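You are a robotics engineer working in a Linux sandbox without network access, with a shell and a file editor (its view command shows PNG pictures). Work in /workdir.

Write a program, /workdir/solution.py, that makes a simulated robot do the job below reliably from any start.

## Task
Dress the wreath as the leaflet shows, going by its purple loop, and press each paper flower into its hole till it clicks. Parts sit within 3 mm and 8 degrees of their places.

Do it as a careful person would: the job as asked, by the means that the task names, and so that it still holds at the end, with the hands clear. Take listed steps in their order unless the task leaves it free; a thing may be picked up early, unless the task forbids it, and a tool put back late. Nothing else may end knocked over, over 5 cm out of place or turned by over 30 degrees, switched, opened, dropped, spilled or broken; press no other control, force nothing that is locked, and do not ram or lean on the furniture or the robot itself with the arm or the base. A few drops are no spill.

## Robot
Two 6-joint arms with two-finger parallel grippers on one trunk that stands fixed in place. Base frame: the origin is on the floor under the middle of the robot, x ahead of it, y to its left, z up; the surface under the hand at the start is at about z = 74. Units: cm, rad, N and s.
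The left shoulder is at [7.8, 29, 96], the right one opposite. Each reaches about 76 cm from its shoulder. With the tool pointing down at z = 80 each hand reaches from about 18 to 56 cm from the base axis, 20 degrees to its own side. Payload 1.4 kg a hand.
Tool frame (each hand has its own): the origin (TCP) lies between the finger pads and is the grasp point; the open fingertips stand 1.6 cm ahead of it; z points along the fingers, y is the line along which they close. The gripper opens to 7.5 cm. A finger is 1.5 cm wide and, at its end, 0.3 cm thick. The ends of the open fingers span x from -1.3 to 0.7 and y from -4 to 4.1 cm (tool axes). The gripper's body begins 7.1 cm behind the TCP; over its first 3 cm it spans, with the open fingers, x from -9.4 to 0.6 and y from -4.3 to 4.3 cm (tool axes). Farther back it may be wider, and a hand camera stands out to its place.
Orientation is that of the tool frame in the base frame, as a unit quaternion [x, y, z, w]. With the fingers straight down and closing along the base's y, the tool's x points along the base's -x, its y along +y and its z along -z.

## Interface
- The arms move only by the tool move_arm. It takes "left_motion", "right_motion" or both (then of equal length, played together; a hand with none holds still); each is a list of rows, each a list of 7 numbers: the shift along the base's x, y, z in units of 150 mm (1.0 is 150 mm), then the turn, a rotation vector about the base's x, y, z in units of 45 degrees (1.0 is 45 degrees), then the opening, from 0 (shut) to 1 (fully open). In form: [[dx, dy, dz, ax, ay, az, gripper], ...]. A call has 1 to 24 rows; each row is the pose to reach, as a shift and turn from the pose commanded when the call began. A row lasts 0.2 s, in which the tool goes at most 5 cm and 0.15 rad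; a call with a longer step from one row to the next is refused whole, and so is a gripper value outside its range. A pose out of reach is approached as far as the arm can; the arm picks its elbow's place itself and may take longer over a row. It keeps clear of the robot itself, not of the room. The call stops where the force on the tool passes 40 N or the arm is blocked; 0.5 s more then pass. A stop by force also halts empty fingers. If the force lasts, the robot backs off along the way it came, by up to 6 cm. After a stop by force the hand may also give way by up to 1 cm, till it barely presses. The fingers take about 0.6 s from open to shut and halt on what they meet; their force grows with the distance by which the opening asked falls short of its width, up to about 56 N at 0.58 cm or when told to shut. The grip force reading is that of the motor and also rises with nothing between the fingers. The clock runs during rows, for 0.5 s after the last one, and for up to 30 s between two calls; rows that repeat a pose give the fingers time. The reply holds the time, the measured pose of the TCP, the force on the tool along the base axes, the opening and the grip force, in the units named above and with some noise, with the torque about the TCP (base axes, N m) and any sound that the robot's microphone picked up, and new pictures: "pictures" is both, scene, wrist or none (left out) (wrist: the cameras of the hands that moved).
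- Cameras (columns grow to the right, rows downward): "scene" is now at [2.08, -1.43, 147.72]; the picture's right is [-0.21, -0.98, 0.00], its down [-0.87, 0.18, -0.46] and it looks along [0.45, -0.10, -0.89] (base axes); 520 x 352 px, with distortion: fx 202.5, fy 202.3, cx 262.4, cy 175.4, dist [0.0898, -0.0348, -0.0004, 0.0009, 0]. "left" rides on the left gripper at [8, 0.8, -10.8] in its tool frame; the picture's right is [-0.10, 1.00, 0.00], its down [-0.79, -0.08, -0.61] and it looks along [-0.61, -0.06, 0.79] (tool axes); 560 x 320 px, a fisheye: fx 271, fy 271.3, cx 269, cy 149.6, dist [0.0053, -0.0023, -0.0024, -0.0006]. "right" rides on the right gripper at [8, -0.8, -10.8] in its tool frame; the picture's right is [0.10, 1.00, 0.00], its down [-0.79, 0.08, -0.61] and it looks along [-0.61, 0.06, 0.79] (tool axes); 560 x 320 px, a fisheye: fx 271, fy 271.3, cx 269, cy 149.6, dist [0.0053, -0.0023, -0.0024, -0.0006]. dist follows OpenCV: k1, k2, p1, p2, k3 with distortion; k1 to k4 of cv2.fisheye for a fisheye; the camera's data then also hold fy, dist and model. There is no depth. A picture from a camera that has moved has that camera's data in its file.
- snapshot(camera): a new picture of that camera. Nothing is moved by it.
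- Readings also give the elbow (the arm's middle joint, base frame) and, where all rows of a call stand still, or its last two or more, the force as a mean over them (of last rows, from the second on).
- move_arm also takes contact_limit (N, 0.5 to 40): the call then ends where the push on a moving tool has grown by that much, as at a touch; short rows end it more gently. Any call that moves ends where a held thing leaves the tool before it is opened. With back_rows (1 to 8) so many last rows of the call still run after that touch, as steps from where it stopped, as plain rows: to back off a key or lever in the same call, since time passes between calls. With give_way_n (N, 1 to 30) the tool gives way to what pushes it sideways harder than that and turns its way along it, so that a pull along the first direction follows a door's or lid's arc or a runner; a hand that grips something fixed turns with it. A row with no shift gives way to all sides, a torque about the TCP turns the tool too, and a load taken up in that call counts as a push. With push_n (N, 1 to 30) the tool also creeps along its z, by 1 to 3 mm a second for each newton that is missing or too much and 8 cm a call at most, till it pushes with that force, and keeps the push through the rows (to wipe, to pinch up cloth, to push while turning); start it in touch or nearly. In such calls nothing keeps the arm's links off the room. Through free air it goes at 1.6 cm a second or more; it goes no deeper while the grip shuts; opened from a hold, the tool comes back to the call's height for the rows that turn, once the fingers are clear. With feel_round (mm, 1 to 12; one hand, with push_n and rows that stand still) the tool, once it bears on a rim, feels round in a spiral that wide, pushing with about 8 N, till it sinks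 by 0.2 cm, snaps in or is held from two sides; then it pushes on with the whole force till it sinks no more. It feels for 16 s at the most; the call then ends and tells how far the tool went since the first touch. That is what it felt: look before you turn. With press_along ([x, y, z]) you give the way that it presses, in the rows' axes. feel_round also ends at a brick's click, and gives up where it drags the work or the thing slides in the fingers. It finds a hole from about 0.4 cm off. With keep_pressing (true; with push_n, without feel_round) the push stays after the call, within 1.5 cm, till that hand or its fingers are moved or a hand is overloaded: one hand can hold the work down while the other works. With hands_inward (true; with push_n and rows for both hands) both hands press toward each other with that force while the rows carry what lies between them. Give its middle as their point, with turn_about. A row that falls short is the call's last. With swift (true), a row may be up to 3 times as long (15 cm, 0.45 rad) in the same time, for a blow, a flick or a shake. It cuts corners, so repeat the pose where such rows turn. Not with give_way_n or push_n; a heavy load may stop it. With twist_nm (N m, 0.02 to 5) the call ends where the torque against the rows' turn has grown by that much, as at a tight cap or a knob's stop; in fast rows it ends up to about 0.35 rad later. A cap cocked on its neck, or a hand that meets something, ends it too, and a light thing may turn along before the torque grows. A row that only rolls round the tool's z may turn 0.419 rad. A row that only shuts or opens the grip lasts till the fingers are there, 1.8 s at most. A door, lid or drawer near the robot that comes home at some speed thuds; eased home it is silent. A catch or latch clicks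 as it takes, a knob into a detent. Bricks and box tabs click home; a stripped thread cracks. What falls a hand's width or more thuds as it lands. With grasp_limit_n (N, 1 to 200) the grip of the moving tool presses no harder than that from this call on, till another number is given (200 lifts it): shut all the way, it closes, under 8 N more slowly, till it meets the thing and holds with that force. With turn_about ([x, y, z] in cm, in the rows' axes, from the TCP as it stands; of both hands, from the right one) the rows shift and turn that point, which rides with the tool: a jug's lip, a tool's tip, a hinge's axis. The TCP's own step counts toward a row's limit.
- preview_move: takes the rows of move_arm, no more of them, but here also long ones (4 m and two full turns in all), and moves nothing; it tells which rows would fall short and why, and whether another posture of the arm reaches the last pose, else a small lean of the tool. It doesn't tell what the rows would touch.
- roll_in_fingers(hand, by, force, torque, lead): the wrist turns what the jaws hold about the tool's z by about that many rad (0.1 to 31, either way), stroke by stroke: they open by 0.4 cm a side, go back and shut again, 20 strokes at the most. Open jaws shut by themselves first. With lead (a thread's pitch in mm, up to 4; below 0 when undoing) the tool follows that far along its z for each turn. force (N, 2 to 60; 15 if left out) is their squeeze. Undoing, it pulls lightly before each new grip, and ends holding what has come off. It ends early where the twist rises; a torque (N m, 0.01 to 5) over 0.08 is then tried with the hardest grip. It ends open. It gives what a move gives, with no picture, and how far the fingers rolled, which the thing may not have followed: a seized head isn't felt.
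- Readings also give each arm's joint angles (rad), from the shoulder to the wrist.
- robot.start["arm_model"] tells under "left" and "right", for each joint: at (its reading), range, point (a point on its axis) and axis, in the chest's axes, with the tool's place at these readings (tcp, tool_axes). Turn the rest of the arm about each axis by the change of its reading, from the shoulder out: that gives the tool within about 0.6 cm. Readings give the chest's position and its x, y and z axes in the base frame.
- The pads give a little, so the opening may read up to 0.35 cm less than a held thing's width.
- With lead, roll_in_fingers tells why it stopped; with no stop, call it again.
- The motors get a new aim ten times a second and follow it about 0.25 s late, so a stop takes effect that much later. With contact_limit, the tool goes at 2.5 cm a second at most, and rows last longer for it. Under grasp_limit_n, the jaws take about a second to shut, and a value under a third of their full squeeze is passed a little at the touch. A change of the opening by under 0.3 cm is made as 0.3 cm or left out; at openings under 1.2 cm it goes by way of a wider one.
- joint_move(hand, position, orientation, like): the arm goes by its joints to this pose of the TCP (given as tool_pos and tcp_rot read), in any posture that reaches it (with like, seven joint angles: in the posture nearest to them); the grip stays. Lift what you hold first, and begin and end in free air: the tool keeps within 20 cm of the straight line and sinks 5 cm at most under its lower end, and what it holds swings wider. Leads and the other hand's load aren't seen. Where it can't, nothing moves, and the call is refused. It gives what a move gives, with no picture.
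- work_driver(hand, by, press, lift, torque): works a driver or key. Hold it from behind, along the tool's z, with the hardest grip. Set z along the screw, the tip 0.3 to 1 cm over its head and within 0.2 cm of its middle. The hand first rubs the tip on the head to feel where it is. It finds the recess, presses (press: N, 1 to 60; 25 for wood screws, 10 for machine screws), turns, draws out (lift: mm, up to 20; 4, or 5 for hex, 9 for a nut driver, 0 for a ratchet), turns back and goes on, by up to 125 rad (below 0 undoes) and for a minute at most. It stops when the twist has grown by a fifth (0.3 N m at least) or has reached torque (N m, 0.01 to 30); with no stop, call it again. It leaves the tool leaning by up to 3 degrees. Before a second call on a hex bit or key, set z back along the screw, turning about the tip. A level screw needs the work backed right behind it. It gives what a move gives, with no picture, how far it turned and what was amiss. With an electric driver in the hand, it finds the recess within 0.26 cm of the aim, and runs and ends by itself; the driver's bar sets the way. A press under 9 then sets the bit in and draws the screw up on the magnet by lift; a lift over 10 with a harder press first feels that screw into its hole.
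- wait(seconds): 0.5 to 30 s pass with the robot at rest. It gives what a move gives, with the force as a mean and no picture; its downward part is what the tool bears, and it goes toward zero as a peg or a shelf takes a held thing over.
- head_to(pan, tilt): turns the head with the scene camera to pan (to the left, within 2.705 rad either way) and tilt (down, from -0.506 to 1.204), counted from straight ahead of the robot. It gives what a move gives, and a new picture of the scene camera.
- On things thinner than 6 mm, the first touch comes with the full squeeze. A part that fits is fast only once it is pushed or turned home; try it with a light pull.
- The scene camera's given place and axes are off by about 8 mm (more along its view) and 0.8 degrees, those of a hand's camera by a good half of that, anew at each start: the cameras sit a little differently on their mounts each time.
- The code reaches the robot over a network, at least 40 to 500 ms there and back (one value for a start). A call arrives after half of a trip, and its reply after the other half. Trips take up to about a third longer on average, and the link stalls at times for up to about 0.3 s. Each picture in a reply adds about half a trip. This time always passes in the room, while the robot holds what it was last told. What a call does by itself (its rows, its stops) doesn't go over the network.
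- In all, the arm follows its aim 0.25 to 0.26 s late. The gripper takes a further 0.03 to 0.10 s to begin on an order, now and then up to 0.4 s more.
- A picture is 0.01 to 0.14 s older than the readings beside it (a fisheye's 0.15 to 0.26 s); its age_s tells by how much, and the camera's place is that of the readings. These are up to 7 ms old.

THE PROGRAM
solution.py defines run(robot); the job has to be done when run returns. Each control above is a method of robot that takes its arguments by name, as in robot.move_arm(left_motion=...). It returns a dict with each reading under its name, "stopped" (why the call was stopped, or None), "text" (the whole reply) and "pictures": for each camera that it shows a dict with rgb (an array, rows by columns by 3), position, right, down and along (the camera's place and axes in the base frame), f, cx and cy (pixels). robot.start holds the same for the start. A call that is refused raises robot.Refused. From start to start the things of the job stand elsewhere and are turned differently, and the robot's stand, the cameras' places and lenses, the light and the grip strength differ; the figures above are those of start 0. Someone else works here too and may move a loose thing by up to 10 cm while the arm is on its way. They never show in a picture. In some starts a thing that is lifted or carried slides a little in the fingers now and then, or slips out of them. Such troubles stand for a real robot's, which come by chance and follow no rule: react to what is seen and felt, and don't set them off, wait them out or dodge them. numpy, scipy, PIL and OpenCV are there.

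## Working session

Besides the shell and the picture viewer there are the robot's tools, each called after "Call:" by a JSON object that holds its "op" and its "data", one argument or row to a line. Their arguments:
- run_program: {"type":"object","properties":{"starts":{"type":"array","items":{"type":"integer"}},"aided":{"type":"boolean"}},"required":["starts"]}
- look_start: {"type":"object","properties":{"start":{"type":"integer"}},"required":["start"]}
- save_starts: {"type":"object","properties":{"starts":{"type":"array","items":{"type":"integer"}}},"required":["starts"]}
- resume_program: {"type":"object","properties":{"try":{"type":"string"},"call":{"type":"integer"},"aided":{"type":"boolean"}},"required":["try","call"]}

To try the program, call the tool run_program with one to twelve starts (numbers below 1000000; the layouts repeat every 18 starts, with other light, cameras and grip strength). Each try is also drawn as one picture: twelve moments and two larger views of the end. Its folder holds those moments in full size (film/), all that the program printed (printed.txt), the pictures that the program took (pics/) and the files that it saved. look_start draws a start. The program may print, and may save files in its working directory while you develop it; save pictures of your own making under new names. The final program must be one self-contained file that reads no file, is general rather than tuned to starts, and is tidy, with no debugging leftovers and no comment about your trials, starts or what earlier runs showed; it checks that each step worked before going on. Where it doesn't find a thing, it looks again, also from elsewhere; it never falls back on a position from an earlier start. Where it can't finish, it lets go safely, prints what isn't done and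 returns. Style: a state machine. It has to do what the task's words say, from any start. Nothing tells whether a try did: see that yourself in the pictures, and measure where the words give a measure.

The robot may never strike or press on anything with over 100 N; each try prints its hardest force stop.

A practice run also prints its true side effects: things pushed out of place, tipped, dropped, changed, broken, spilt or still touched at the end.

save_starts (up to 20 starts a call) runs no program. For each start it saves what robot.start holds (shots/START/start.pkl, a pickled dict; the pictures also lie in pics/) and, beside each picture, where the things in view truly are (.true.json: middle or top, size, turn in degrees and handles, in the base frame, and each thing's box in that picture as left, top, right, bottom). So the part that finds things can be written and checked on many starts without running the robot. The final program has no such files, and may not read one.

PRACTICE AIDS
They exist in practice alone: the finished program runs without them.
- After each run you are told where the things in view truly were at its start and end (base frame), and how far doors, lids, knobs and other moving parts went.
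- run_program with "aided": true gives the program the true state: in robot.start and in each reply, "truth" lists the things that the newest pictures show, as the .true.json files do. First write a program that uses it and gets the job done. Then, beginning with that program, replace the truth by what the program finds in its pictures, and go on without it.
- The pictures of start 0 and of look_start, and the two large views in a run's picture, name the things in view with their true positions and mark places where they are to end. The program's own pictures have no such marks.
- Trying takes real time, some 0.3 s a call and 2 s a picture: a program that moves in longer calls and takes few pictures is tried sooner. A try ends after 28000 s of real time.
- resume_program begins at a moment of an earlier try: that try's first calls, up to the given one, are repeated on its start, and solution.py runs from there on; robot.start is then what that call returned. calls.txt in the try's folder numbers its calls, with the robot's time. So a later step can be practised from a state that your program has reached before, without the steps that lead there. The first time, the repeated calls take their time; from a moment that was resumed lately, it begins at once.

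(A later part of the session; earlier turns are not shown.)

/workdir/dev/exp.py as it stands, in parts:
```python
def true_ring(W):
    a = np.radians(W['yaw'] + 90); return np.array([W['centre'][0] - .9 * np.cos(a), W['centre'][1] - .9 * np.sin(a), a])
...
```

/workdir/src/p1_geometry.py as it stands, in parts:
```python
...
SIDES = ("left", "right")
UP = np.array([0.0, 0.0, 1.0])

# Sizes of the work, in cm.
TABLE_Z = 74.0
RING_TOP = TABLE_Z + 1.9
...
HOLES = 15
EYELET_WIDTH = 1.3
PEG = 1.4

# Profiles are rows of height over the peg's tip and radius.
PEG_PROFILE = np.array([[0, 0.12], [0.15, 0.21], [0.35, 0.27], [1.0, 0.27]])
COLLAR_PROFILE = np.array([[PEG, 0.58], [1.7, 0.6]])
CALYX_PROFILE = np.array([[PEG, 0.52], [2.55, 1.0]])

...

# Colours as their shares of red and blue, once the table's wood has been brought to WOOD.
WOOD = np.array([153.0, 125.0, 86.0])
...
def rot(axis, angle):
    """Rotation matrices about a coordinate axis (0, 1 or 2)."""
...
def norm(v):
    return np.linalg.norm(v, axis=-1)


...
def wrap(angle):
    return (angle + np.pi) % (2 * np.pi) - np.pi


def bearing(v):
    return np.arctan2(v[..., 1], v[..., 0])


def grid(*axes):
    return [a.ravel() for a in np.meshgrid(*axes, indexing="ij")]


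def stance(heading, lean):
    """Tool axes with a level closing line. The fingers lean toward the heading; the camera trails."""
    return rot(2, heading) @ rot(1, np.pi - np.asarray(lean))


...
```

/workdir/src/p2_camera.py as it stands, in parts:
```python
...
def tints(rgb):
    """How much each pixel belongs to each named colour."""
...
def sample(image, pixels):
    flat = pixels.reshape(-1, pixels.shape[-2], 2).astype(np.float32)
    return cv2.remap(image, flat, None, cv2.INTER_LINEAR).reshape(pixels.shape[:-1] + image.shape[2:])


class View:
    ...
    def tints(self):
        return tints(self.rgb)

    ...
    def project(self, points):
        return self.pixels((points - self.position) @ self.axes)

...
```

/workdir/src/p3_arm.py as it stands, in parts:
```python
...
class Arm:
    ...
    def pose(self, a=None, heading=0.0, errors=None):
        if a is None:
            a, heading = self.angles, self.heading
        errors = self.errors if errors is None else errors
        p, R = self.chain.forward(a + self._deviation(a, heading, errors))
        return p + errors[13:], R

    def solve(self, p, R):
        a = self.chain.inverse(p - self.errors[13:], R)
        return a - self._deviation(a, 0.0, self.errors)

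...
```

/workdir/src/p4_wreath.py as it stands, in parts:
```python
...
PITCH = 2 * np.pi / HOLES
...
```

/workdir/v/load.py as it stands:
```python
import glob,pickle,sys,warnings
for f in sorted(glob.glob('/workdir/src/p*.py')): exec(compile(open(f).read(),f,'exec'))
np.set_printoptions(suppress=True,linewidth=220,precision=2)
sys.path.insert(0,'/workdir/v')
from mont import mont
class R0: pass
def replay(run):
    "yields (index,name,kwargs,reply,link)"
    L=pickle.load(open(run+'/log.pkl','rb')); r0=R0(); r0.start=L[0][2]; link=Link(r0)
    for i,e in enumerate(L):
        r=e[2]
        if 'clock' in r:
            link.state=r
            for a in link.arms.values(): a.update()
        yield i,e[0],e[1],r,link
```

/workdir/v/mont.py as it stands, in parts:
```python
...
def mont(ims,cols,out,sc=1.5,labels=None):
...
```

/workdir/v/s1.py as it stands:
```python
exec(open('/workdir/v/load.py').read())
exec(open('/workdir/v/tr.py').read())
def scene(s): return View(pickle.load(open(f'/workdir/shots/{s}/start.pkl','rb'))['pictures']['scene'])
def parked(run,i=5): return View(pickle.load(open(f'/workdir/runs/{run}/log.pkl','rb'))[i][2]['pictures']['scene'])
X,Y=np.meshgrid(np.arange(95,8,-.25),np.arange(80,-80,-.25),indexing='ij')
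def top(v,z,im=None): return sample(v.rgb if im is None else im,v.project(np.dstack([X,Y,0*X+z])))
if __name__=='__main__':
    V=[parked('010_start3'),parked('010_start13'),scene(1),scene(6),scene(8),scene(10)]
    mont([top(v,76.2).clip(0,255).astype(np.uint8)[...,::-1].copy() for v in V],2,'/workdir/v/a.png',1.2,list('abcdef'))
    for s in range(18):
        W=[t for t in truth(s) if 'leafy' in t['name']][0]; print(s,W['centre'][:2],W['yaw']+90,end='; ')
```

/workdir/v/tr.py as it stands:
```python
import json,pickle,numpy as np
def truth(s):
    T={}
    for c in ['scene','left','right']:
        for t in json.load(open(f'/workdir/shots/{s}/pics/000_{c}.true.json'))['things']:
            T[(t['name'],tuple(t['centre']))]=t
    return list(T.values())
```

View /workdir/v/a.png

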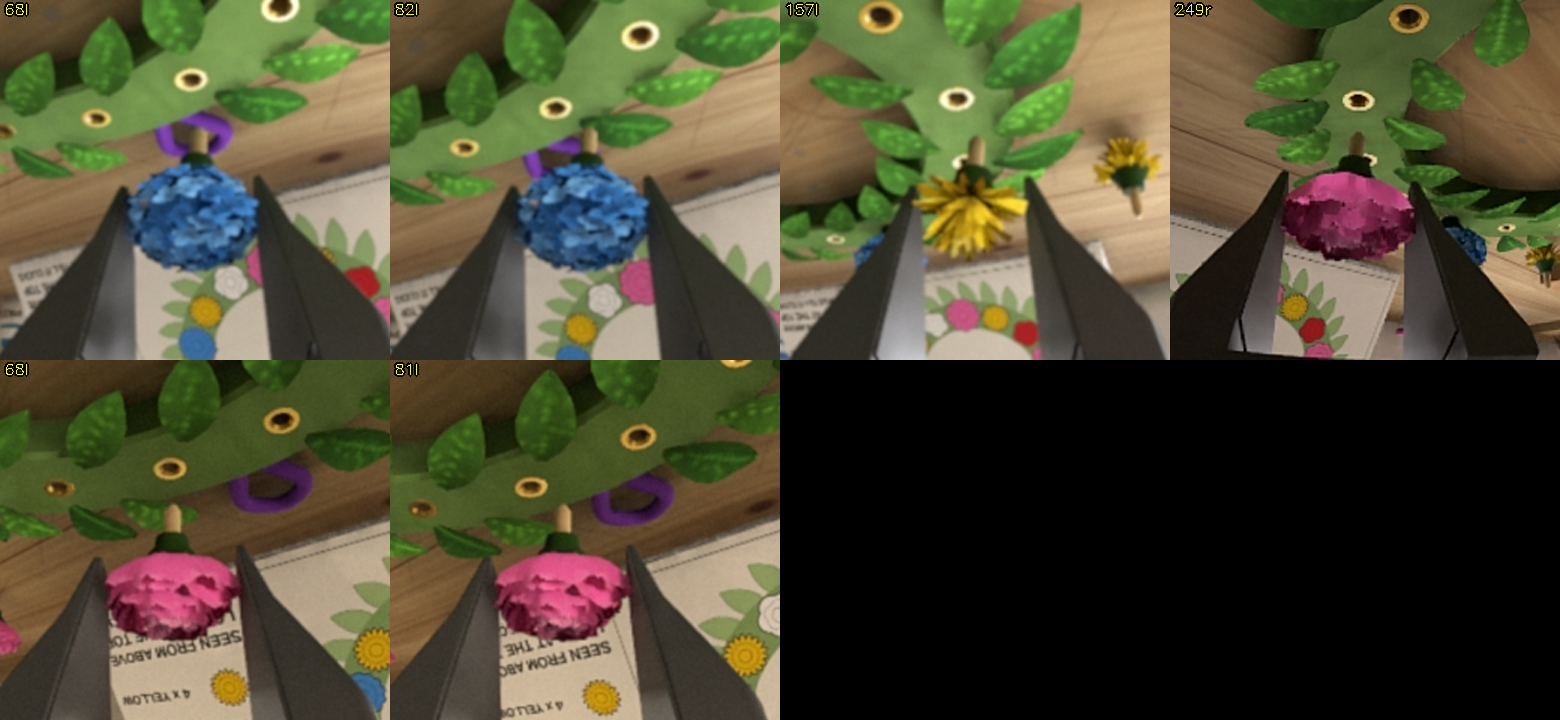

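```bash
cd /workdir; cat > v/s2.py <<'E'
exec(open('/workdir/v/s1.py').read().split("if __name__")[0])
V=[parked('010_start3'),parked('010_start13'),scene(6),scene(8),scene(17),scene(1000)]
ims=[]
for v in V:
    t=cv2.GaussianBlur(top(v,76.2),(0,0),1)+5; r,g,b=cv2.split(t)
    f=np.log(r/g)-.45*np.log(g/b); f-=np.median(f[120:280,100:540])
    L=np.log(cv2.GaussianBlur(top(v,76.2),(0,0),.7).sum(-1)+20)
    dot=np.min([np.roll(L,(a,b),(0,1)) for a,b in ((3,0),(-3,0),(0,3),(0,-3),(2,2),(2,-2),(-2,2),(-2,-2))],0)-L
    ims+= [np.dstack([(f*900+100).clip(0,255)]*3).astype(np.uint8)[100:330,70:570], np.dstack([(dot*1200).clip(0,255)]*3).astype(np.uint8)[100:330,70:570]]
mont(ims,2,'/workdir/v/a.png',1.2)
E
python3 v/s2.py
```

```text
(no output)
```

View /workdir/v/a.png

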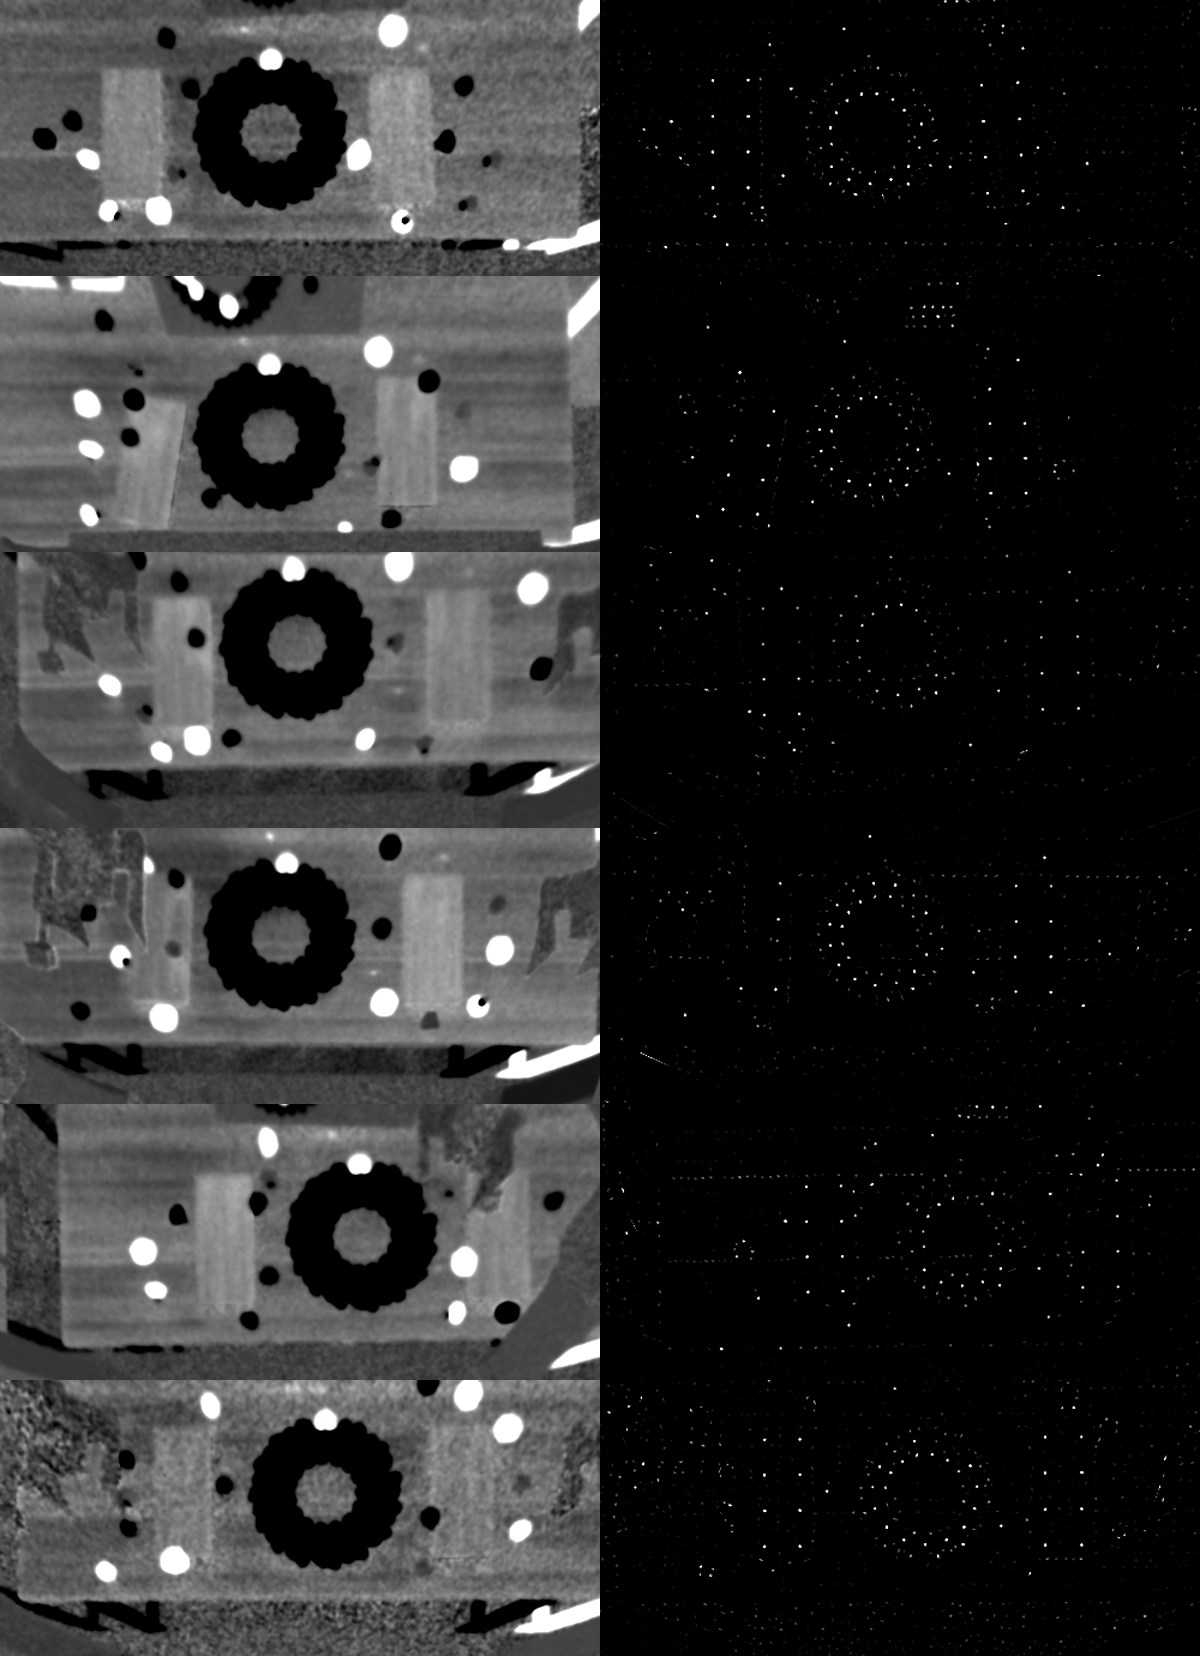

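```bash
cd /workdir; python3 - <<'E'
import re
p='src/p1_geometry.py'; s=open(p).read()
a=s.index('CALYX_PROFILE'); b=s.index('# Colours as')
s=s[:a]+'''CALYX_PROFILE = np.array([[PEG, 0.45], [2.4, 0.93]])

# A kind of flower: its bloom as seen, the height and width of the bloom's widest ring, its whole height,
# and the tilts at which it lies on its peg and on its side.
Kind = namedtuple("Kind", "bloom waist width height lying sideways")
ROSE = Kind(np.array([[2.46, 1.05], [3.46, 1.75], [3.96, 1.75], [4.6, 1.1]]), 3.6, 3.8, 4.7, 1.1, 1.76)
KINDS = {"red": ROSE, "white": ROSE,
         "pink": Kind(np.array([[2.53, 1.32], [3.03, 2.08], [3.88, 2.28], [4.9, 0.95]]), 3.5, 4.7, 5.0, 0.98, 1.9),
         "blue": Kind(np.array([[2.48, 1.49], [3.46, 2.17], [4.3, 2.04], [5.1, 1.03]]), 3.6, 4.5, 5.2, 0.98, 1.9),
         "yellow": Kind(np.array([[2.4, 0.95], [2.9, 1.65], [3.5, 1.55], [4.2, 0.7]]), 3.15, 3.8, 4.4, 1.03, 1.99)}

'''+s[b:]
s=s.replace('PEG = 1.4\n','PEG = 1.4\nBOARD_TOP = TABLE_Z + 2.2\nBOARD_HALF = np.array([13.5, 6.0])\nBOARD_PITCH = 7.5\n')
s=s.replace('UP = np.array([0.0, 0.0, 1.0])\n','UP = np.array([0.0, 0.0, 1.0])\nRANDOM = np.random.default_rng(0)\n')
s=s.replace('''def stance(''','''def lifted(xy, z):
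    return np.concatenate([xy, np.broadcast_to(np.asarray(z, float)[..., None], xy.shape[:-1] + (1,))], -1)


def placed(pose, xy):
    """Points of a flat thing, for poses given as x, y and yaw."""
    return pose[..., None, :2] + xy @ rot(2, -pose[..., 2])[..., :2, :2]


def circle(radii, count):
    radius, angle = grid(radii, np.arange(count) * 2 * np.pi / count)
    return np.c_[radius * np.cos(angle), radius * np.sin(angle)]


def search(cost, low, high, count=1500):
    """The cheapest parameters between two bounds, and their cost. The cost takes a row for each candidate."""
    low, high = np.array(low, float), np.array(high, float)
    x = RANDOM.uniform(low, high, (count, len(low)))
    for spread, kept in ((0.08, 30), (0.04, 15), (0.015, 8), (0.005, 4), (0.002, 2)):
        best = x[np.argsort(cost(x))[:kept]]
        x = np.repeat(best, 40, 0)
        x = np.vstack([best, np.clip(x + spread * (high - low) * RANDOM.normal(size=x.shape), low, high)])
    costs = cost(x)
    return x[costs.argmin()], costs.min()


def stance(''')
open(p,'w').write(s)
E
cat > src/p6_survey.py <<'E'


# ---------------------------------------------------------------- the table, as seen from above

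STEP = 0.25
PLAN = np.stack(np.meshgrid(np.arange(10, 100, STEP), np.arange(-90, 90, STEP), indexing="ij"), -1)


def from_above(view, image, z):
    """An image of the view, laid flat at this height."""
    return sample(image, view.project(lifted(PLAN, z)))


def on_plan(image, xy):
    return sample(image, (xy - PLAN[0, 0])[..., ::-1] / STEP)


def blur(image, cm):
    return cv2.GaussianBlur(image, (0, 0), cm / STEP)


def disc(cm):
    return cv2.getStructuringElement(cv2.MORPH_ELLIPSE, (int(cm / STEP) | 1,) * 2)


def patches(mask):
    """The connected parts of a mask, largest first."""
    _, labels, stats, _ = cv2.connectedComponentsWithStats(mask.astype(np.uint8))
    return (labels == 1 + i for i in np.argsort(-stats[1:, 4]))


def peaks(image, level, reach):
    """Indices of an image's local maxima over a level, highest first."""
    found = np.argwhere((image > level) & (image >= cv2.dilate(image, disc(2 * reach))))
    return found[np.argsort(-image[tuple(found.T)])]


def find_ring(view, last=None):
    """The wreath's x, y and the bearing of its loop."""
    wood = view.tints["wood"] + view.tints["shade"]
    cover = blur(from_above(view, 1 - wood + view.tints["green"], RING_TOP), 0.5)
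    band, bare = circle([8.5, 10.8, 13], 24), circle([3, 6, 17.5], 24)
    centre, cost = search(lambda x: (on_plan(cover, x[:, None] + bare) - on_plan(cover, x[:, None] + band)).mean(1),
                          [20, -50], [75, 50])
    radius = norm(PLAN - centre)
    purple = blur(from_above(view, view.tints["purple"], RING_TOP - 0.7), 1.0) * (np.abs(radius - 16.5) < 3)
    if cost > -0.5 or (purple.max() < 0.1 and last is None):
        return None
    if purple.max() < 0.1:
        return np.r_[centre, last[2]]
    return np.r_[centre, bearing(PLAN[np.unravel_index(purple.argmax(), purple.shape)] - centre)]


def read_leaflet(view, ring):
    """The colours that the leaflet shows, clockwise from its loop, or None."""
    z, y = np.meshgrid(np.arange(115, TABLE_Z, -STEP), np.arange(60, -60, -STEP), indexing="ij")
    pixels = view.project(np.dstack([np.full(z.shape, ring[0] + 28), y + ring[1], z]))
    front = {name: sample(tint, pixels) for name, tint in view.tints.items()}
    colours = list(KINDS)
    drawn = front["green"] + sum(front[name] for name in colours if name != "white")
    for patch in itertools.islice(patches(drawn > 0.5), 3):
        inside = cv2.fillConvexPoly(np.zeros(z.shape, np.float32), cv2.convexHull(np.argwhere(patch.T)), 1)
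        discs = [spot[::-1] for name in colours if name != "white" for spot in peaks(blur(front[name] * inside, 0.7), 0.5, 1.2)]
        purple = blur(front["purple"] * cv2.dilate(inside, disc(9)), 0.8)
        if len(discs) < 8 or purple.max() < 0.1:
            continue
        centre, size, angle = cv2.fitEllipse(np.array(discs, np.float32))
        frame = rot(2, np.radians(angle))[:2, :2]
        shape = frame @ np.diag(size) @ frame.T / 2
        loop = bearing(np.linalg.solve(shape, peaks(purple, 0, 1)[0][::-1] - centre))
        steps = (bearing(np.linalg.solve(shape, (discs - np.array(centre)).T).T) - loop) / PITCH - 0.5
        phase = np.exp(2j * np.pi * steps).mean()
        angles = loop + PITCH * (np.arange(HOLES) + 0.5 + np.angle(phase) / (2 * np.pi))
        spots = centre + np.c_[np.cos(angles), np.sin(angles)] @ shape
        shares = np.array([sample(blur(front[name], 0.4), spots) for name in colours])
        if abs(phase) > 0.7 and shares.max(0).min() > 0.5:
            return [colours[i] for i in shares.argmax(0)]
    return None


def find_furnishings(view, ring):
    """The outline of the table's top, and boxes (x, y, yaw, half length, half width, top) round the large things on it."""
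    wood = from_above(view, view.tints["wood"] + view.tints["shade"], TABLE_Z) > 0.5
    wreath = norm(PLAN - ring[:2]) < 18
    top = next(patch for patch in patches(cv2.morphologyEx((wood | wreath).astype(np.uint8), cv2.MORPH_OPEN, disc(3)))
               if patch[wreath].any())
    hull = cv2.convexHull(np.argwhere(top.T))
    table = cv2.fillConvexPoly(np.zeros(top.shape, np.uint8), hull, 1) > 0
    boxes = []
    for patch in patches(cv2.morphologyEx((table & ~wood & ~wreath).astype(np.uint8), cv2.MORPH_OPEN, disc(6.8))):
        centre, size, angle = cv2.minAreaRect(PLAN[patch].astype(np.float32))
        ranges = norm(PLAN[patch] - view.position[:2])
        height = (view.position[2] - TABLE_Z) * (1 - ranges.min() / ranges.max())
        if ranges.min() > norm(ring[:2] - view.position[:2]) + 10:
            boxes.append([*centre, np.radians(angle), size[0] / 2, size[1] / 2, TABLE_Z + 2 * height])
    return table, np.array(boxes).reshape(-1, 6)


BOARD_HOLES = BOARD_PITCH * np.stack(grid([-1.5, -0.5, 0.5, 1.5], [-0.5, 0.5]), -1)


def board_marks(view):
    """Two maps at the boards' height: the redder wood that they are made of, and dark dots."""
    r, g, b = cv2.split(blur(from_above(view, view.rgb, BOARD_TOP), 0.2) + 5)
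    wood = from_above(view, (view.tints["wood"] + view.tints["shade"]) * view.clear, BOARD_TOP)
    red = np.log(r / g) - 0.45 * np.log(g / b)
    red = np.clip((red - np.median(red[wood > 0.5])) / 0.07, -0.3, 1) * (wood > 0.7)
    light = np.log(r + g + b)
    around = np.min([np.roll(light, shift, (0, 1)) for shift in circle([0.8 / STEP], 8).round().astype(int)], 0)
    return blur(red, 0.3), blur(np.clip((around - light) / 0.1, 0, 1) * (blur(wood, 0.6) > 0.7), 0.25)


def sharpen_board(dots, board):
    """A board's pose, drawn to the holes that show."""
    def cost(x):
        return 0.01 * norm((x - board) * [1, 1, 30]) ** 2 - on_plan(dots, placed(x, BOARD_HOLES)).sum(1)

    return search(cost, board - [2, 2, 0.1], board + [2, 2, 0.1], 3000)[0]


def find_boards(view, table):
    red, dots = board_marks(view)
    red, boards = red * table, []
    inner = np.stack(grid(np.linspace(-12.5, 12.5, 9), [-5, 0, 5]), -1)
    outer = np.vstack([np.stack(grid(np.linspace(-12, 12, 9), [-7, 7]), -1), np.stack(grid([-15.5, 15], [-4, 0, 4]), -1)])

    def cost(x):
        taken = sum(norm(x[:, :2] - board[:2]) < 14 for board in boards)
        return on_plan(red, placed(x, outer)).mean(1) - on_plan(red, placed(x, inner)).mean(1) + taken

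    for _ in range(2):
        board, value = search(cost, [20, -70, -1.6], [70, 70, 1.6], 8000)
        if value < -0.2:
            boards.append(sharpen_board(dots, board))
    return boards


def find_blooms(view, allowed):
    """Strength, colour and place of every spot that looks like a bloom."""
    z, found = TABLE_Z + 2.8, []
    for colour in KINDS:
        tint = from_above(view, view.tints[colour] * view.clear, z) * allowed
        spot = blur(tint, 1.0) - 0.6 * blur(tint, 3.0)
        found += [(spot[i, j], colour, lifted(PLAN[i, j], z)) for i, j in peaks(spot, 0.15, 2.2)]
    return sorted(found, key=lambda bloom: -bloom[0])
E
cat > v/s3.py <<'E'
exec(open('/workdir/v/s1.py').read().split("if __name__")[0])
import time
exec(open('/workdir/dev/exp.py').read())
S=[3,13]+list(range(18))+[1000,54321]; ims=[]; OUT={}
PAT="yellow pink white red blue yellow white pink yellow red pink yellow white blue red".split()
for n,s in enumerate(S):
    v=parked(f'010_start{s}') if n<2 else scene(s); T=truth(s); t0=time.time()
    ring=find_ring(v); W=true_ring([t for t in T if 'leafy' in t['name']][0])
    if ring is None: print(s,'no ring'); continue
    pat=read_leaflet(v,ring); table,boxes=find_furnishings(v,ring); boards=find_boards(v,table)
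    B=find_blooms(v,table)
    print(s,'ring',(ring-W)[:2],np.degrees(wrap(ring-W)[2]).round(),pat==PAT or pat,len(boxes),len(boards),'%.1fs'%(time.time()-t0))
    OUT[s]=dict(ring=ring,boards=boards,boxes=boxes,table=table,true=W)
    im=from_above(v,v.rgb,BOARD_TOP).clip(0,255).astype(np.uint8)[...,::-1].copy(); im[~table]//=2
    P=lambda xy:((xy-PLAN[0,0])[...,::-1]/STEP).round().astype(np.int32)
    C=np.array([[1,1],[1,-1],[-1,-1],[-1,1]])
    for b in boards: cv2.polylines(im,[P(placed(b,C*BOARD_HALF))],True,(255,0,0),1)
    for b in boxes: cv2.polylines(im,[P(placed(b[:3],C*b[3:5]))],True,(0,0,255),2)
    for q,c,p in B: cv2.circle(im,tuple(P(p[:2]).tolist()),int(q*20),(0,0,0),2)
    ims.append(im[::-1,::-1][:,60:660].copy())
    if n<2: print(boxes,[(c,round(float(q),2)) for q,c,p in B])
pickle.dump(OUT,open('v/survey.pkl','wb'))
mont(ims[:12],3,'/workdir/v/a.png',.85,S)
E
python3 v/s3.py
```

```text
3 ring [-0.16 -1.04] -1.0 None 5 2 1.0s
[[ 81.83  -5.08   0.01  12.77  20.79 118.48]
 [ 84.88  52.88   1.57  14.12   6.88 104.14]
 [ 77.02  18.57   0.5   10.43   5.5  107.95]
 [ 89.41 -38.65   1.22   3.8    5.91  91.38]
 [ 54.12 -63.88   0.     4.38   3.38  87.72]] [('pink', 0.76), ('blue', 0.75), ('pink', 0.74), ('pink', 0.74), ('blue', 0.73), ('pink', 0.73), ('blue', 0.72), ('blue', 0.68), ('blue', 0.68), ('pink', 0.68), ('white', 0.65), ('white', 0.65), ('white', 0.64), ('white', 0.63), ('white', 0.62), ('red', 0.62), ('pink', 0.6), ('white', 0.6), ('white', 0.6), ('pink', 0.6), ('red', 0.59), ('white', 0.59), ('pink', 0.58), ('white', 0.58), ('pink', 0.58), ('pink', 0.58), ('white', 0.58), ('white', 0.57), ('white', 0.57), ('white', 0.57), ('white', 0.57), ('pink', 0.57), ('white', 0.57), ('white', 0.57), ('white', 0.56), ('white', 0.56), ('white', 0.56), ('white',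 0.56), ('white', 0.56), ('white', 0.55), ('white', 0.55), ('white', 0.55), ('white', 0.55), ('white', 0.55), ('red', 0.55), ('white', 0.55), ('red', 0.54), ('yellow', 0.54), ('white', 0.54), ('white', 0.54), ('pink', 0.53), ('white', 0.53), ('white', 0.53), ('pink', 0.52), ('white', 0.51), ('white', 0.51), ('red', 0.5), ('white', 0.5), ('white', 0.49), ('white', 0.49), ('white', 0.49), ('white', 0.48), ('white', 0.48), ('white', 0.48), ('white', 0.48), ('white', 0.48), ('white', 0.48), ('yellow', 0.47), ('white', 0.47), ('red', 0.47), ('white', 0.47), ('white', 0.46), ('blue', 0.46), ('white', 0.46), ('blue', 0.45), ('yellow', 0.45), ('white', 0.44), ('white', 0.41), ('yellow', 0.41), ('red', 0.4), ('yellow', 0.38), ('yellow', 0.35), ('white', 0.34), ('red', 0.34), ('yellow', 0.31), ('white', 0.29), ('yellow', 0.28), ('white', 0.25), ('white', 0.22), ('white', 0.2), ('white', 0.18), ('white', 0.16)]
13 ring [-1.84 -0.97] 2.0 None 4 2 0.8s
[[ 72.06   8.56   0.01  12.78  23.94 122.88]
 [ 76.1   51.6    1.52  13.18   6.1  104.86]
 [ 48.75  74.    -0.     5.25   3.75  88.08]
 [ 81.12 -37.38   1.33   3.67   4.46  88.66]] [('pink', 0.76), ('pink', 0.76), ('blue', 0.75), ('pink', 0.74), ('blue', 0.74), ('blue', 0.71), ('pink', 0.69), ('white', 0.66), ('pink', 0.64), ('blue', 0.64), ('white', 0.64), ('white', 0.64), ('white', 0.64), ('white', 0.63), ('white', 0.62), ('white', 0.62), ('pink', 0.62), ('pink', 0.61), ('white', 0.61), ('pink', 0.61), ('white', 0.61), ('pink', 0.61), ('white', 0.61), ('white', 0.61), ('pink', 0.61), ('white', 0.6), ('pink', 0.6), ('pink', 0.6), ('pink', 0.6), ('white', 0.6), ('white', 0.6), ('white', 0.6), ('white', 0.59), ('white', 0.59), ('white', 0.58), ('white', 0.58), ('white', 0.58), ('white', 0.58), ('white', 0.57), ('white', 0.57), ('white',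 0.57), ('white', 0.57), ('white', 0.57), ('white', 0.57), ('white', 0.57), ('white', 0.57), ('white', 0.56), ('white', 0.56), ('white', 0.56), ('white', 0.56), ('white', 0.56), ('white', 0.55), ('white', 0.55), ('white', 0.55), ('blue', 0.55), ('white', 0.55), ('white', 0.54), ('red', 0.54), ('white', 0.54), ('white', 0.53), ('white', 0.53), ('white', 0.53), ('white', 0.52), ('white', 0.52), ('white', 0.52), ('white', 0.52), ('white', 0.52), ('white', 0.52), ('yellow', 0.51), ('white', 0.51), ('white', 0.51), ('red', 0.51), ('white', 0.51), ('white', 0.5), ('white', 0.5), ('white', 0.5), ('white', 0.5), ('white', 0.49), ('white', 0.49), ('white', 0.48), ('white', 0.48), ('white', 0.48), ('white', 0.48), ('blue', 0.48), ('red', 0.47), ('pink', 0.47), ('red', 0.46), ('white', 0.46), ('red', 0.45), ('white', 0.43), ('yellow', 0.43), ('white', 0.42), ('yellow', 0.42), ('red', 0.42), ('yellow', 0.36), ('yellow', 0.35), ('yellow', 0.33), ('yellow', 0.31), ('white', 0.3), ('white', 0.28), ('white', 0.28), ('white', 0.27), ('pink', 0.27), ('white', 0.25), ('yellow', 0.23), ('white', 0.21), ('white', 0.18)]
0 ring [-0.89  1.12] -3.0 None 7 2 0.8s
1 ring [-0.02 -0.06] -1.0 None 4 2 0.8s
2 ring [-0.24 -0.72] 3.0 None 4 2 0.7s
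3 ring [ 0.09 -0.97] 0.0 None 5 2 0.6s
4 ring [-1.41  1.21] -1.0 None 5 2 0.6s
5 ring [ 0.66 -0.49] 0.0 None 7 2 0.6s
6 ring [ 0.35 -1.13] 1.0 None 7 2 0.6s
7 ring [-0.47  0.42] -3.0 None 5 2 0.5s
8 ring [-0.4  -1.22] -1.0 None 5 2 0.7s
9 ring [ 0.9  -0.02] 2.0 None 5 2 0.7s
10 no ring
11 ring [-0.6  -0.06] 1.0 None 5 2 0.6s
12 ring [-1.6   0.17] 3.0 None 8 2 0.6s
13 no ring
14 ring [0.04 0.09] -2.0 None 4 2 0.6s
15 ring [ 0.33 -0.4 ] 3.0 None 5 2 0.7s
16 ring [-2.14 -0.32] -2.0 None 6 2 0.6s
17 ring [-0.06  0.15] 5.0 None 2 2 0.6s
1000 ring [-0.68 -1.65] -2.0 None 6 2 0.8s
54321 ring [-0.35  0.41] -0.0 None 4 2 0.8s
```

View /workdir/v/a.png

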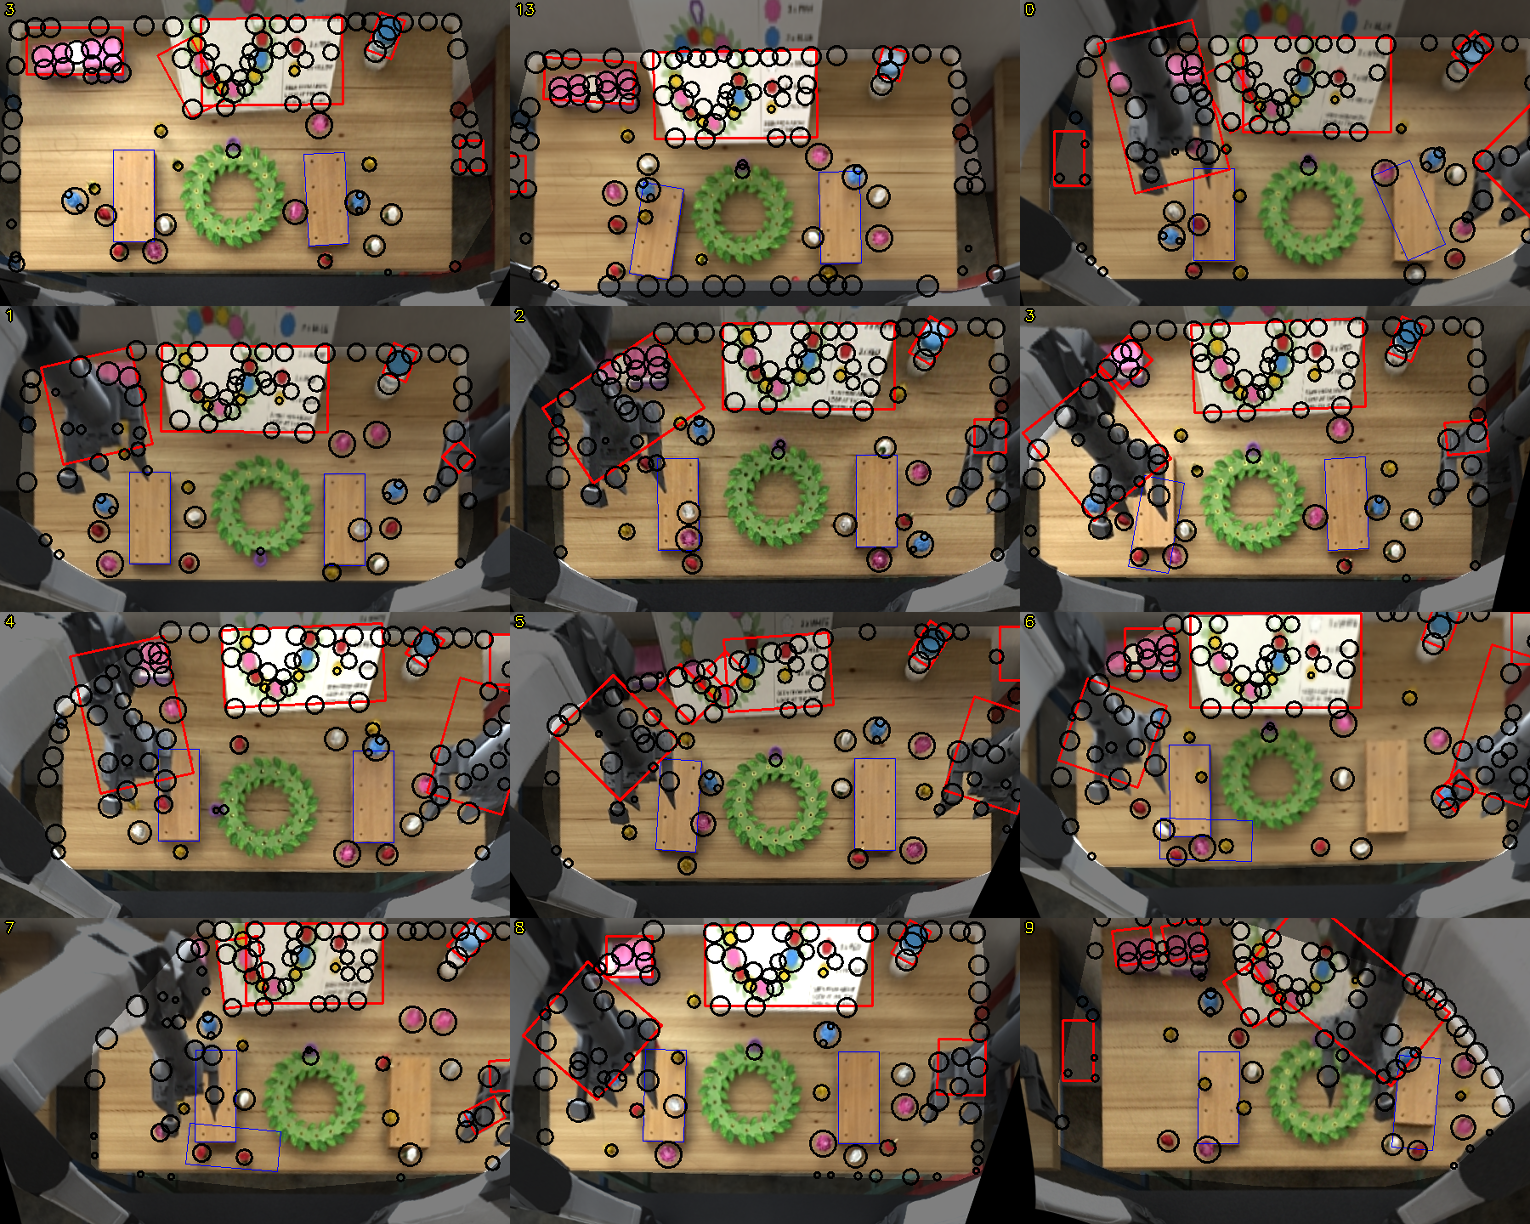

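```bash
cd /workdir; cat > v/s4.py <<'E'
exec(open('/workdir/v/s1.py').read().split("if __name__")[0])
ims=[]
for v in [parked('010_start3'),parked('010_start13'),parked('010_start3',8),scene(8),scene(17),scene(1000)]:
    ring=find_ring(v)
    z, y = np.meshgrid(np.arange(115, TABLE_Z, -STEP), np.arange(30, -30, -STEP), indexing="ij")
    pixels = view_px = v.project(np.dstack([np.full(z.shape, ring[0] + 28), y + ring[1], z]))
    f={n:sample(t,pixels) for n,t in v.tints.items()}
    cols=dict(pink=(255,100,200),blue=(0,100,255),yellow=(255,255,0),red=(255,0,0),white=(255,255,255),purple=(120,0,200),green=(0,200,0),wood=(120,90,50),shade=(60,40,20))
    im=sample(v.rgb,pixels); ims+=[im.clip(0,255).astype(np.uint8)[...,::-1].copy(), sum(f[n][...,None]*np.array(c) for n,c in cols.items()).astype(np.uint8)[...,::-1].copy()]
mont(ims,4,'/workdir/v/a.png',1.6)
E
python3 v/s4.py
```

```text
(no output)
```

View /workdir/v/a.png

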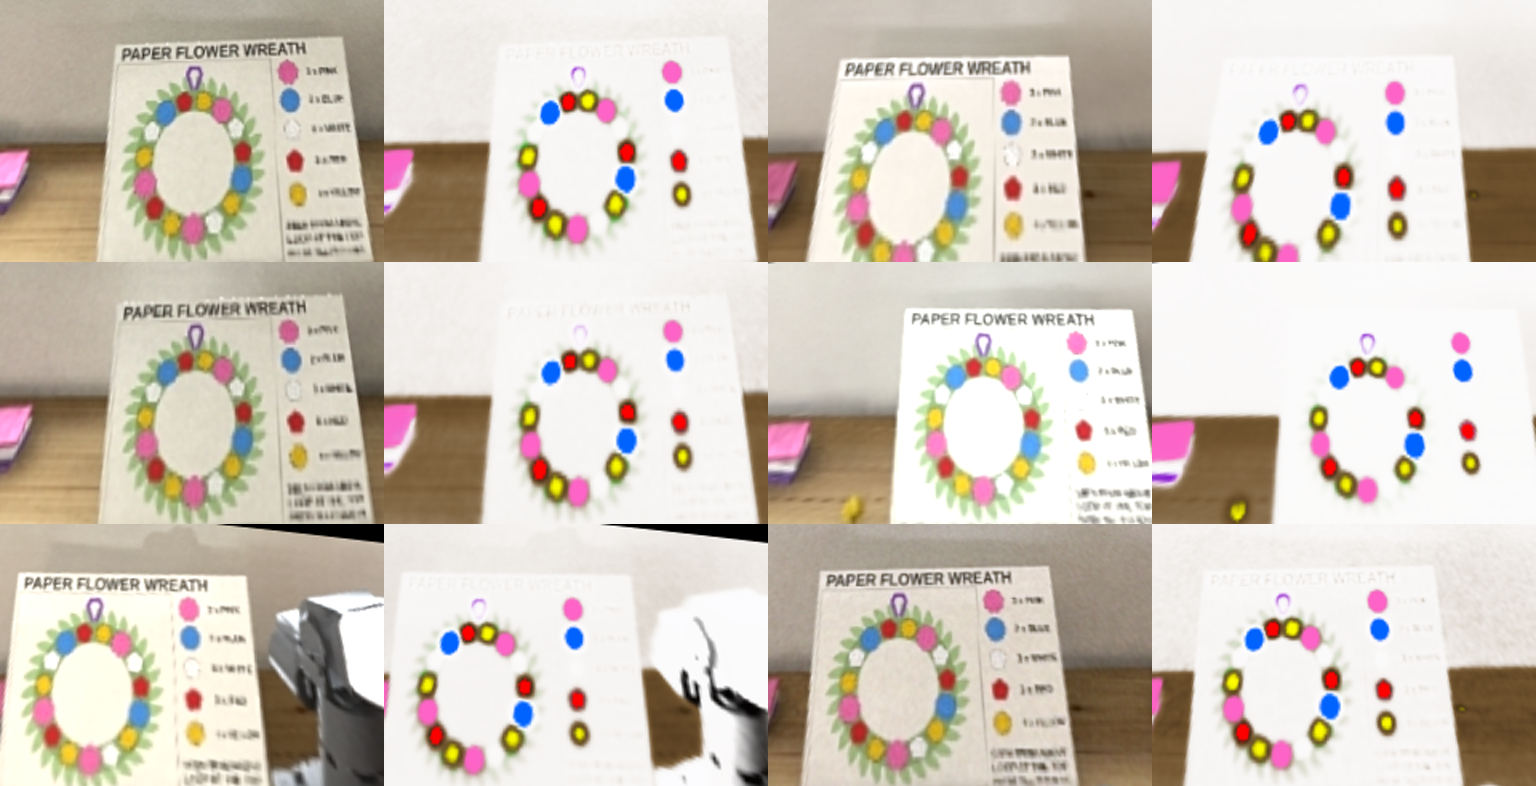

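```bash
cd /workdir; python3 - <<'E'
p='src/p6_survey.py'; s=open(p).read()
a=s.index('def read_leaflet'); b=s.index('BOARD_HOLES =')
s=s[:a]+'''def read_leaflet(view, ring):
    """The colours that the leaflet shows, clockwise from its loop, or None."""
    up, y = np.meshgrid(np.arange(42, -6, -STEP), np.arange(60, -60, -STEP), indexing="ij")
    pixels = view.project(np.dstack([ring[0] + 25 + 0.35 * up, ring[1] + y, TABLE_Z + 0.94 * up]))
    r, g, b = cv2.split(blur(sample(view.rgb, pixels), 0.25) + 1)
    shares = {colour: blur(sample(view.tints[colour], pixels), 0.5) for colour in KINDS}
    leaves = cv2.morphologyEx(((g > r) & (g > 1.2 * b)).astype(np.uint8), cv2.MORPH_CLOSE, disc(4))
    for patch in itertools.islice(patches(leaves), 3):
        inside = cv2.fillConvexPoly(np.zeros(up.shape, np.float32), cv2.convexHull(np.argwhere(patch.T)), 1)
        discs = [spot[::-1] for colour in KINDS if colour != "white"
                 for spot in peaks(blur(shares[colour] * inside, 0.5), 0.3, 1.2)]
        if len(discs) < 8:
            continue
        centre, size, angle = cv2.fitEllipse(np.array(discs, np.float32))
        frame = rot(2, np.radians(angle))[:2, :2]
        shape = frame @ np.diag(size) @ frame.T / 2
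        around = circle([1.3, 1.45, 1.6], 120)
        purple = sample(blur(np.minimum(r, b) / g, 0.8), centre + around @ shape).reshape(3, -1).sum(0)
        loop = bearing(around[purple.argmax()])
        steps = (bearing((discs - np.array(centre)) @ np.linalg.inv(shape)) - loop) / PITCH - 0.5
        phase = np.exp(2j * np.pi * steps).mean()
        angles = loop + PITCH * (np.arange(HOLES) + 0.5 + np.angle(phase) / (2 * np.pi))
        spots = centre + np.c_[np.cos(angles), np.sin(angles)] @ shape
        read = np.array([sample(share, spots) for share in shares.values()])
        if phase.real > 0.4 and read.max(0).min() > 0.4:
            return [list(KINDS)[i] for i in read.argmax(0)]
    return None


def find_furnishings(view, ring):
    """A mask of the table's top, and boxes (x, y, yaw, half length, half width, top) round the tall things at its back."""
    wood = from_above(view, (view.tints["wood"] + view.tints["shade"]) * (view.rgb.sum(-1) > 170), TABLE_Z) > 0.8
    wreath = norm(PLAN - ring[:2]) < 18
    top = next(patch for patch in patches(cv2.morphologyEx((wood | wreath).astype(np.uint8), cv2.MORPH_OPEN, disc(3)))
               if patch[wreath].any())
    table = cv2.fillConvexPoly(np.zeros(top.shape, np.uint8), cv2.convexHull(np.argwhere(top.T)), 1)
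    things = cv2.morphologyEx((~wood & ~wreath).astype(np.uint8), cv2.MORPH_CLOSE, disc(1.5)) * cv2.erode(table, disc(3))
    boxes = []
    for patch in patches(cv2.morphologyEx(things, cv2.MORPH_OPEN, disc(4))):
        centre, size, angle = cv2.minAreaRect(PLAN[patch].astype(np.float32))
        ranges = norm(PLAN[patch] - view.position[:2])
        if np.ptp(ranges) > 9 and PLAN[patch][:, 0].max() > ring[0] + 35:
            height = 10 if max(size) < 32 else 36
            boxes.append([*centre, np.radians(angle), size[0] / 2, size[1] / 2, TABLE_Z + height])
    return table, np.array(boxes).reshape(-1, 6)


'''+s[b:]
s=s.replace('''    red = np.clip((red - np.median(red[wood > 0.5])) / 0.07, -0.3, 1) * (wood > 0.7)
''','''    red = np.interp(red - np.median(red[wood > 0.5]), [-0.02, 0.06, 0.12, 0.16], [-0.3, 1, 1, 0]) * (wood > 0.9)
''').replace('''[20, -70, -1.6], [70, 70, 1.6], 8000)''','''[20, -60, -1.6], [70, 60, 1.6], 30000)''')
a=s.index('def find_blooms')
s=s[:a]+'''def find_blooms(view, allowed):
    """Strength, colour and place of every spot that looks like a bloom."""
    z, found = TABLE_Z + 2.8, []
    for colour in KINDS:
        tint = from_above(view, view.tints[colour] * view.clear, z)
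        spot = blur(tint, 1.0) - (2.0 if colour == "white" else 0.6) * blur(tint, 3.0)
        found += [(spot[i, j], colour, lifted(PLAN[i, j], z)) for i, j in peaks(spot, 0.15, 2.2) if allowed[i, j]]
    return sorted(found, key=lambda bloom: -bloom[0])
'''
open(p,'w').write(s)
p='v/s3.py'; s=open(p).read()
s=s.replace("B=find_blooms(v,table)","""al=table>0
    for b in boxes: al&=(np.abs((PLAN-b[:2])@rot(2,b[2])[:2,:2])>b[3:5]+1).any(-1)
    B=find_blooms(v,al)""").replace("im[~table]","im[table==0]").replace("print(boxes,","print(")
open(p,'w').write(s)
E
python3 v/s3.py
```

```text
3 ring [-0.16 -1.04] -1.0 True 3 2 0.9s
[('pink', 0.76), ('blue', 0.75), ('pink', 0.74), ('pink', 0.74), ('blue', 0.72), ('red', 0.62), ('red', 0.54), ('red', 0.47), ('yellow', 0.41), ('white', 0.4), ('red', 0.4), ('white', 0.39), ('yellow', 0.38), ('white', 0.37), ('yellow', 0.31), ('yellow', 0.28)]
13 ring [-1.83 -0.94] 2.0 True 3 2 0.7s
[('pink', 0.76), ('pink', 0.76), ('blue', 0.75), ('pink', 0.74), ('blue', 0.74), ('red', 0.54), ('yellow', 0.51), ('red', 0.51), ('red', 0.44), ('yellow', 0.42), ('white', 0.41), ('white', 0.36), ('yellow', 0.35), ('yellow', 0.33), ('white', 0.32), ('pink', 0.27), ('white', 0.2)]
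0 ring [-0.87  1.14] -3.0 True 1 2 0.7s
1 ring [-0.   -0.07] -1.0 True 3 2 0.7s
2 ring [-0.27 -0.8 ] 4.0 True 3 2 0.7s
3 ring [ 0.12 -0.88] 0.0 True 3 2 0.7s
4 ring [-1.36  1.22] -1.0 True 3 2 0.7s
5 ring [ 0.64 -0.52] 1.0 True 2 2 0.7s
6 ring [ 0.37 -1.11] 1.0 True 3 2 0.7s
7 ring [-0.49  0.4 ] -3.0 True 2 2 0.7s
8 ring [-0.41 -1.2 ] -1.0 True 3 2 0.7s
9 ring [ 0.94 -0.  ] 2.0 True 1 2 0.6s
10 no ring
11 ring [-0.6  -0.03] 1.0 True 2 2 0.7s
12 ring [-1.58  0.16] 3.0 True 3 2 0.7s
13 no ring
14 ring [0.03 0.1 ] -2.0 True 3 2 0.7s
15 ring [ 0.36 -0.4 ] 3.0 True 2 2 0.7s
16 ring [-2.11 -0.36] -2.0 True 1 2 0.6s
17 ring [-0.1   0.12] 5.0 True 1 2 0.6s
1000 ring [-0.69 -1.65] -2.0 True 3 2 0.6s
54321 ring [-0.34  0.35] 0.0 True 2 2 0.6s
```

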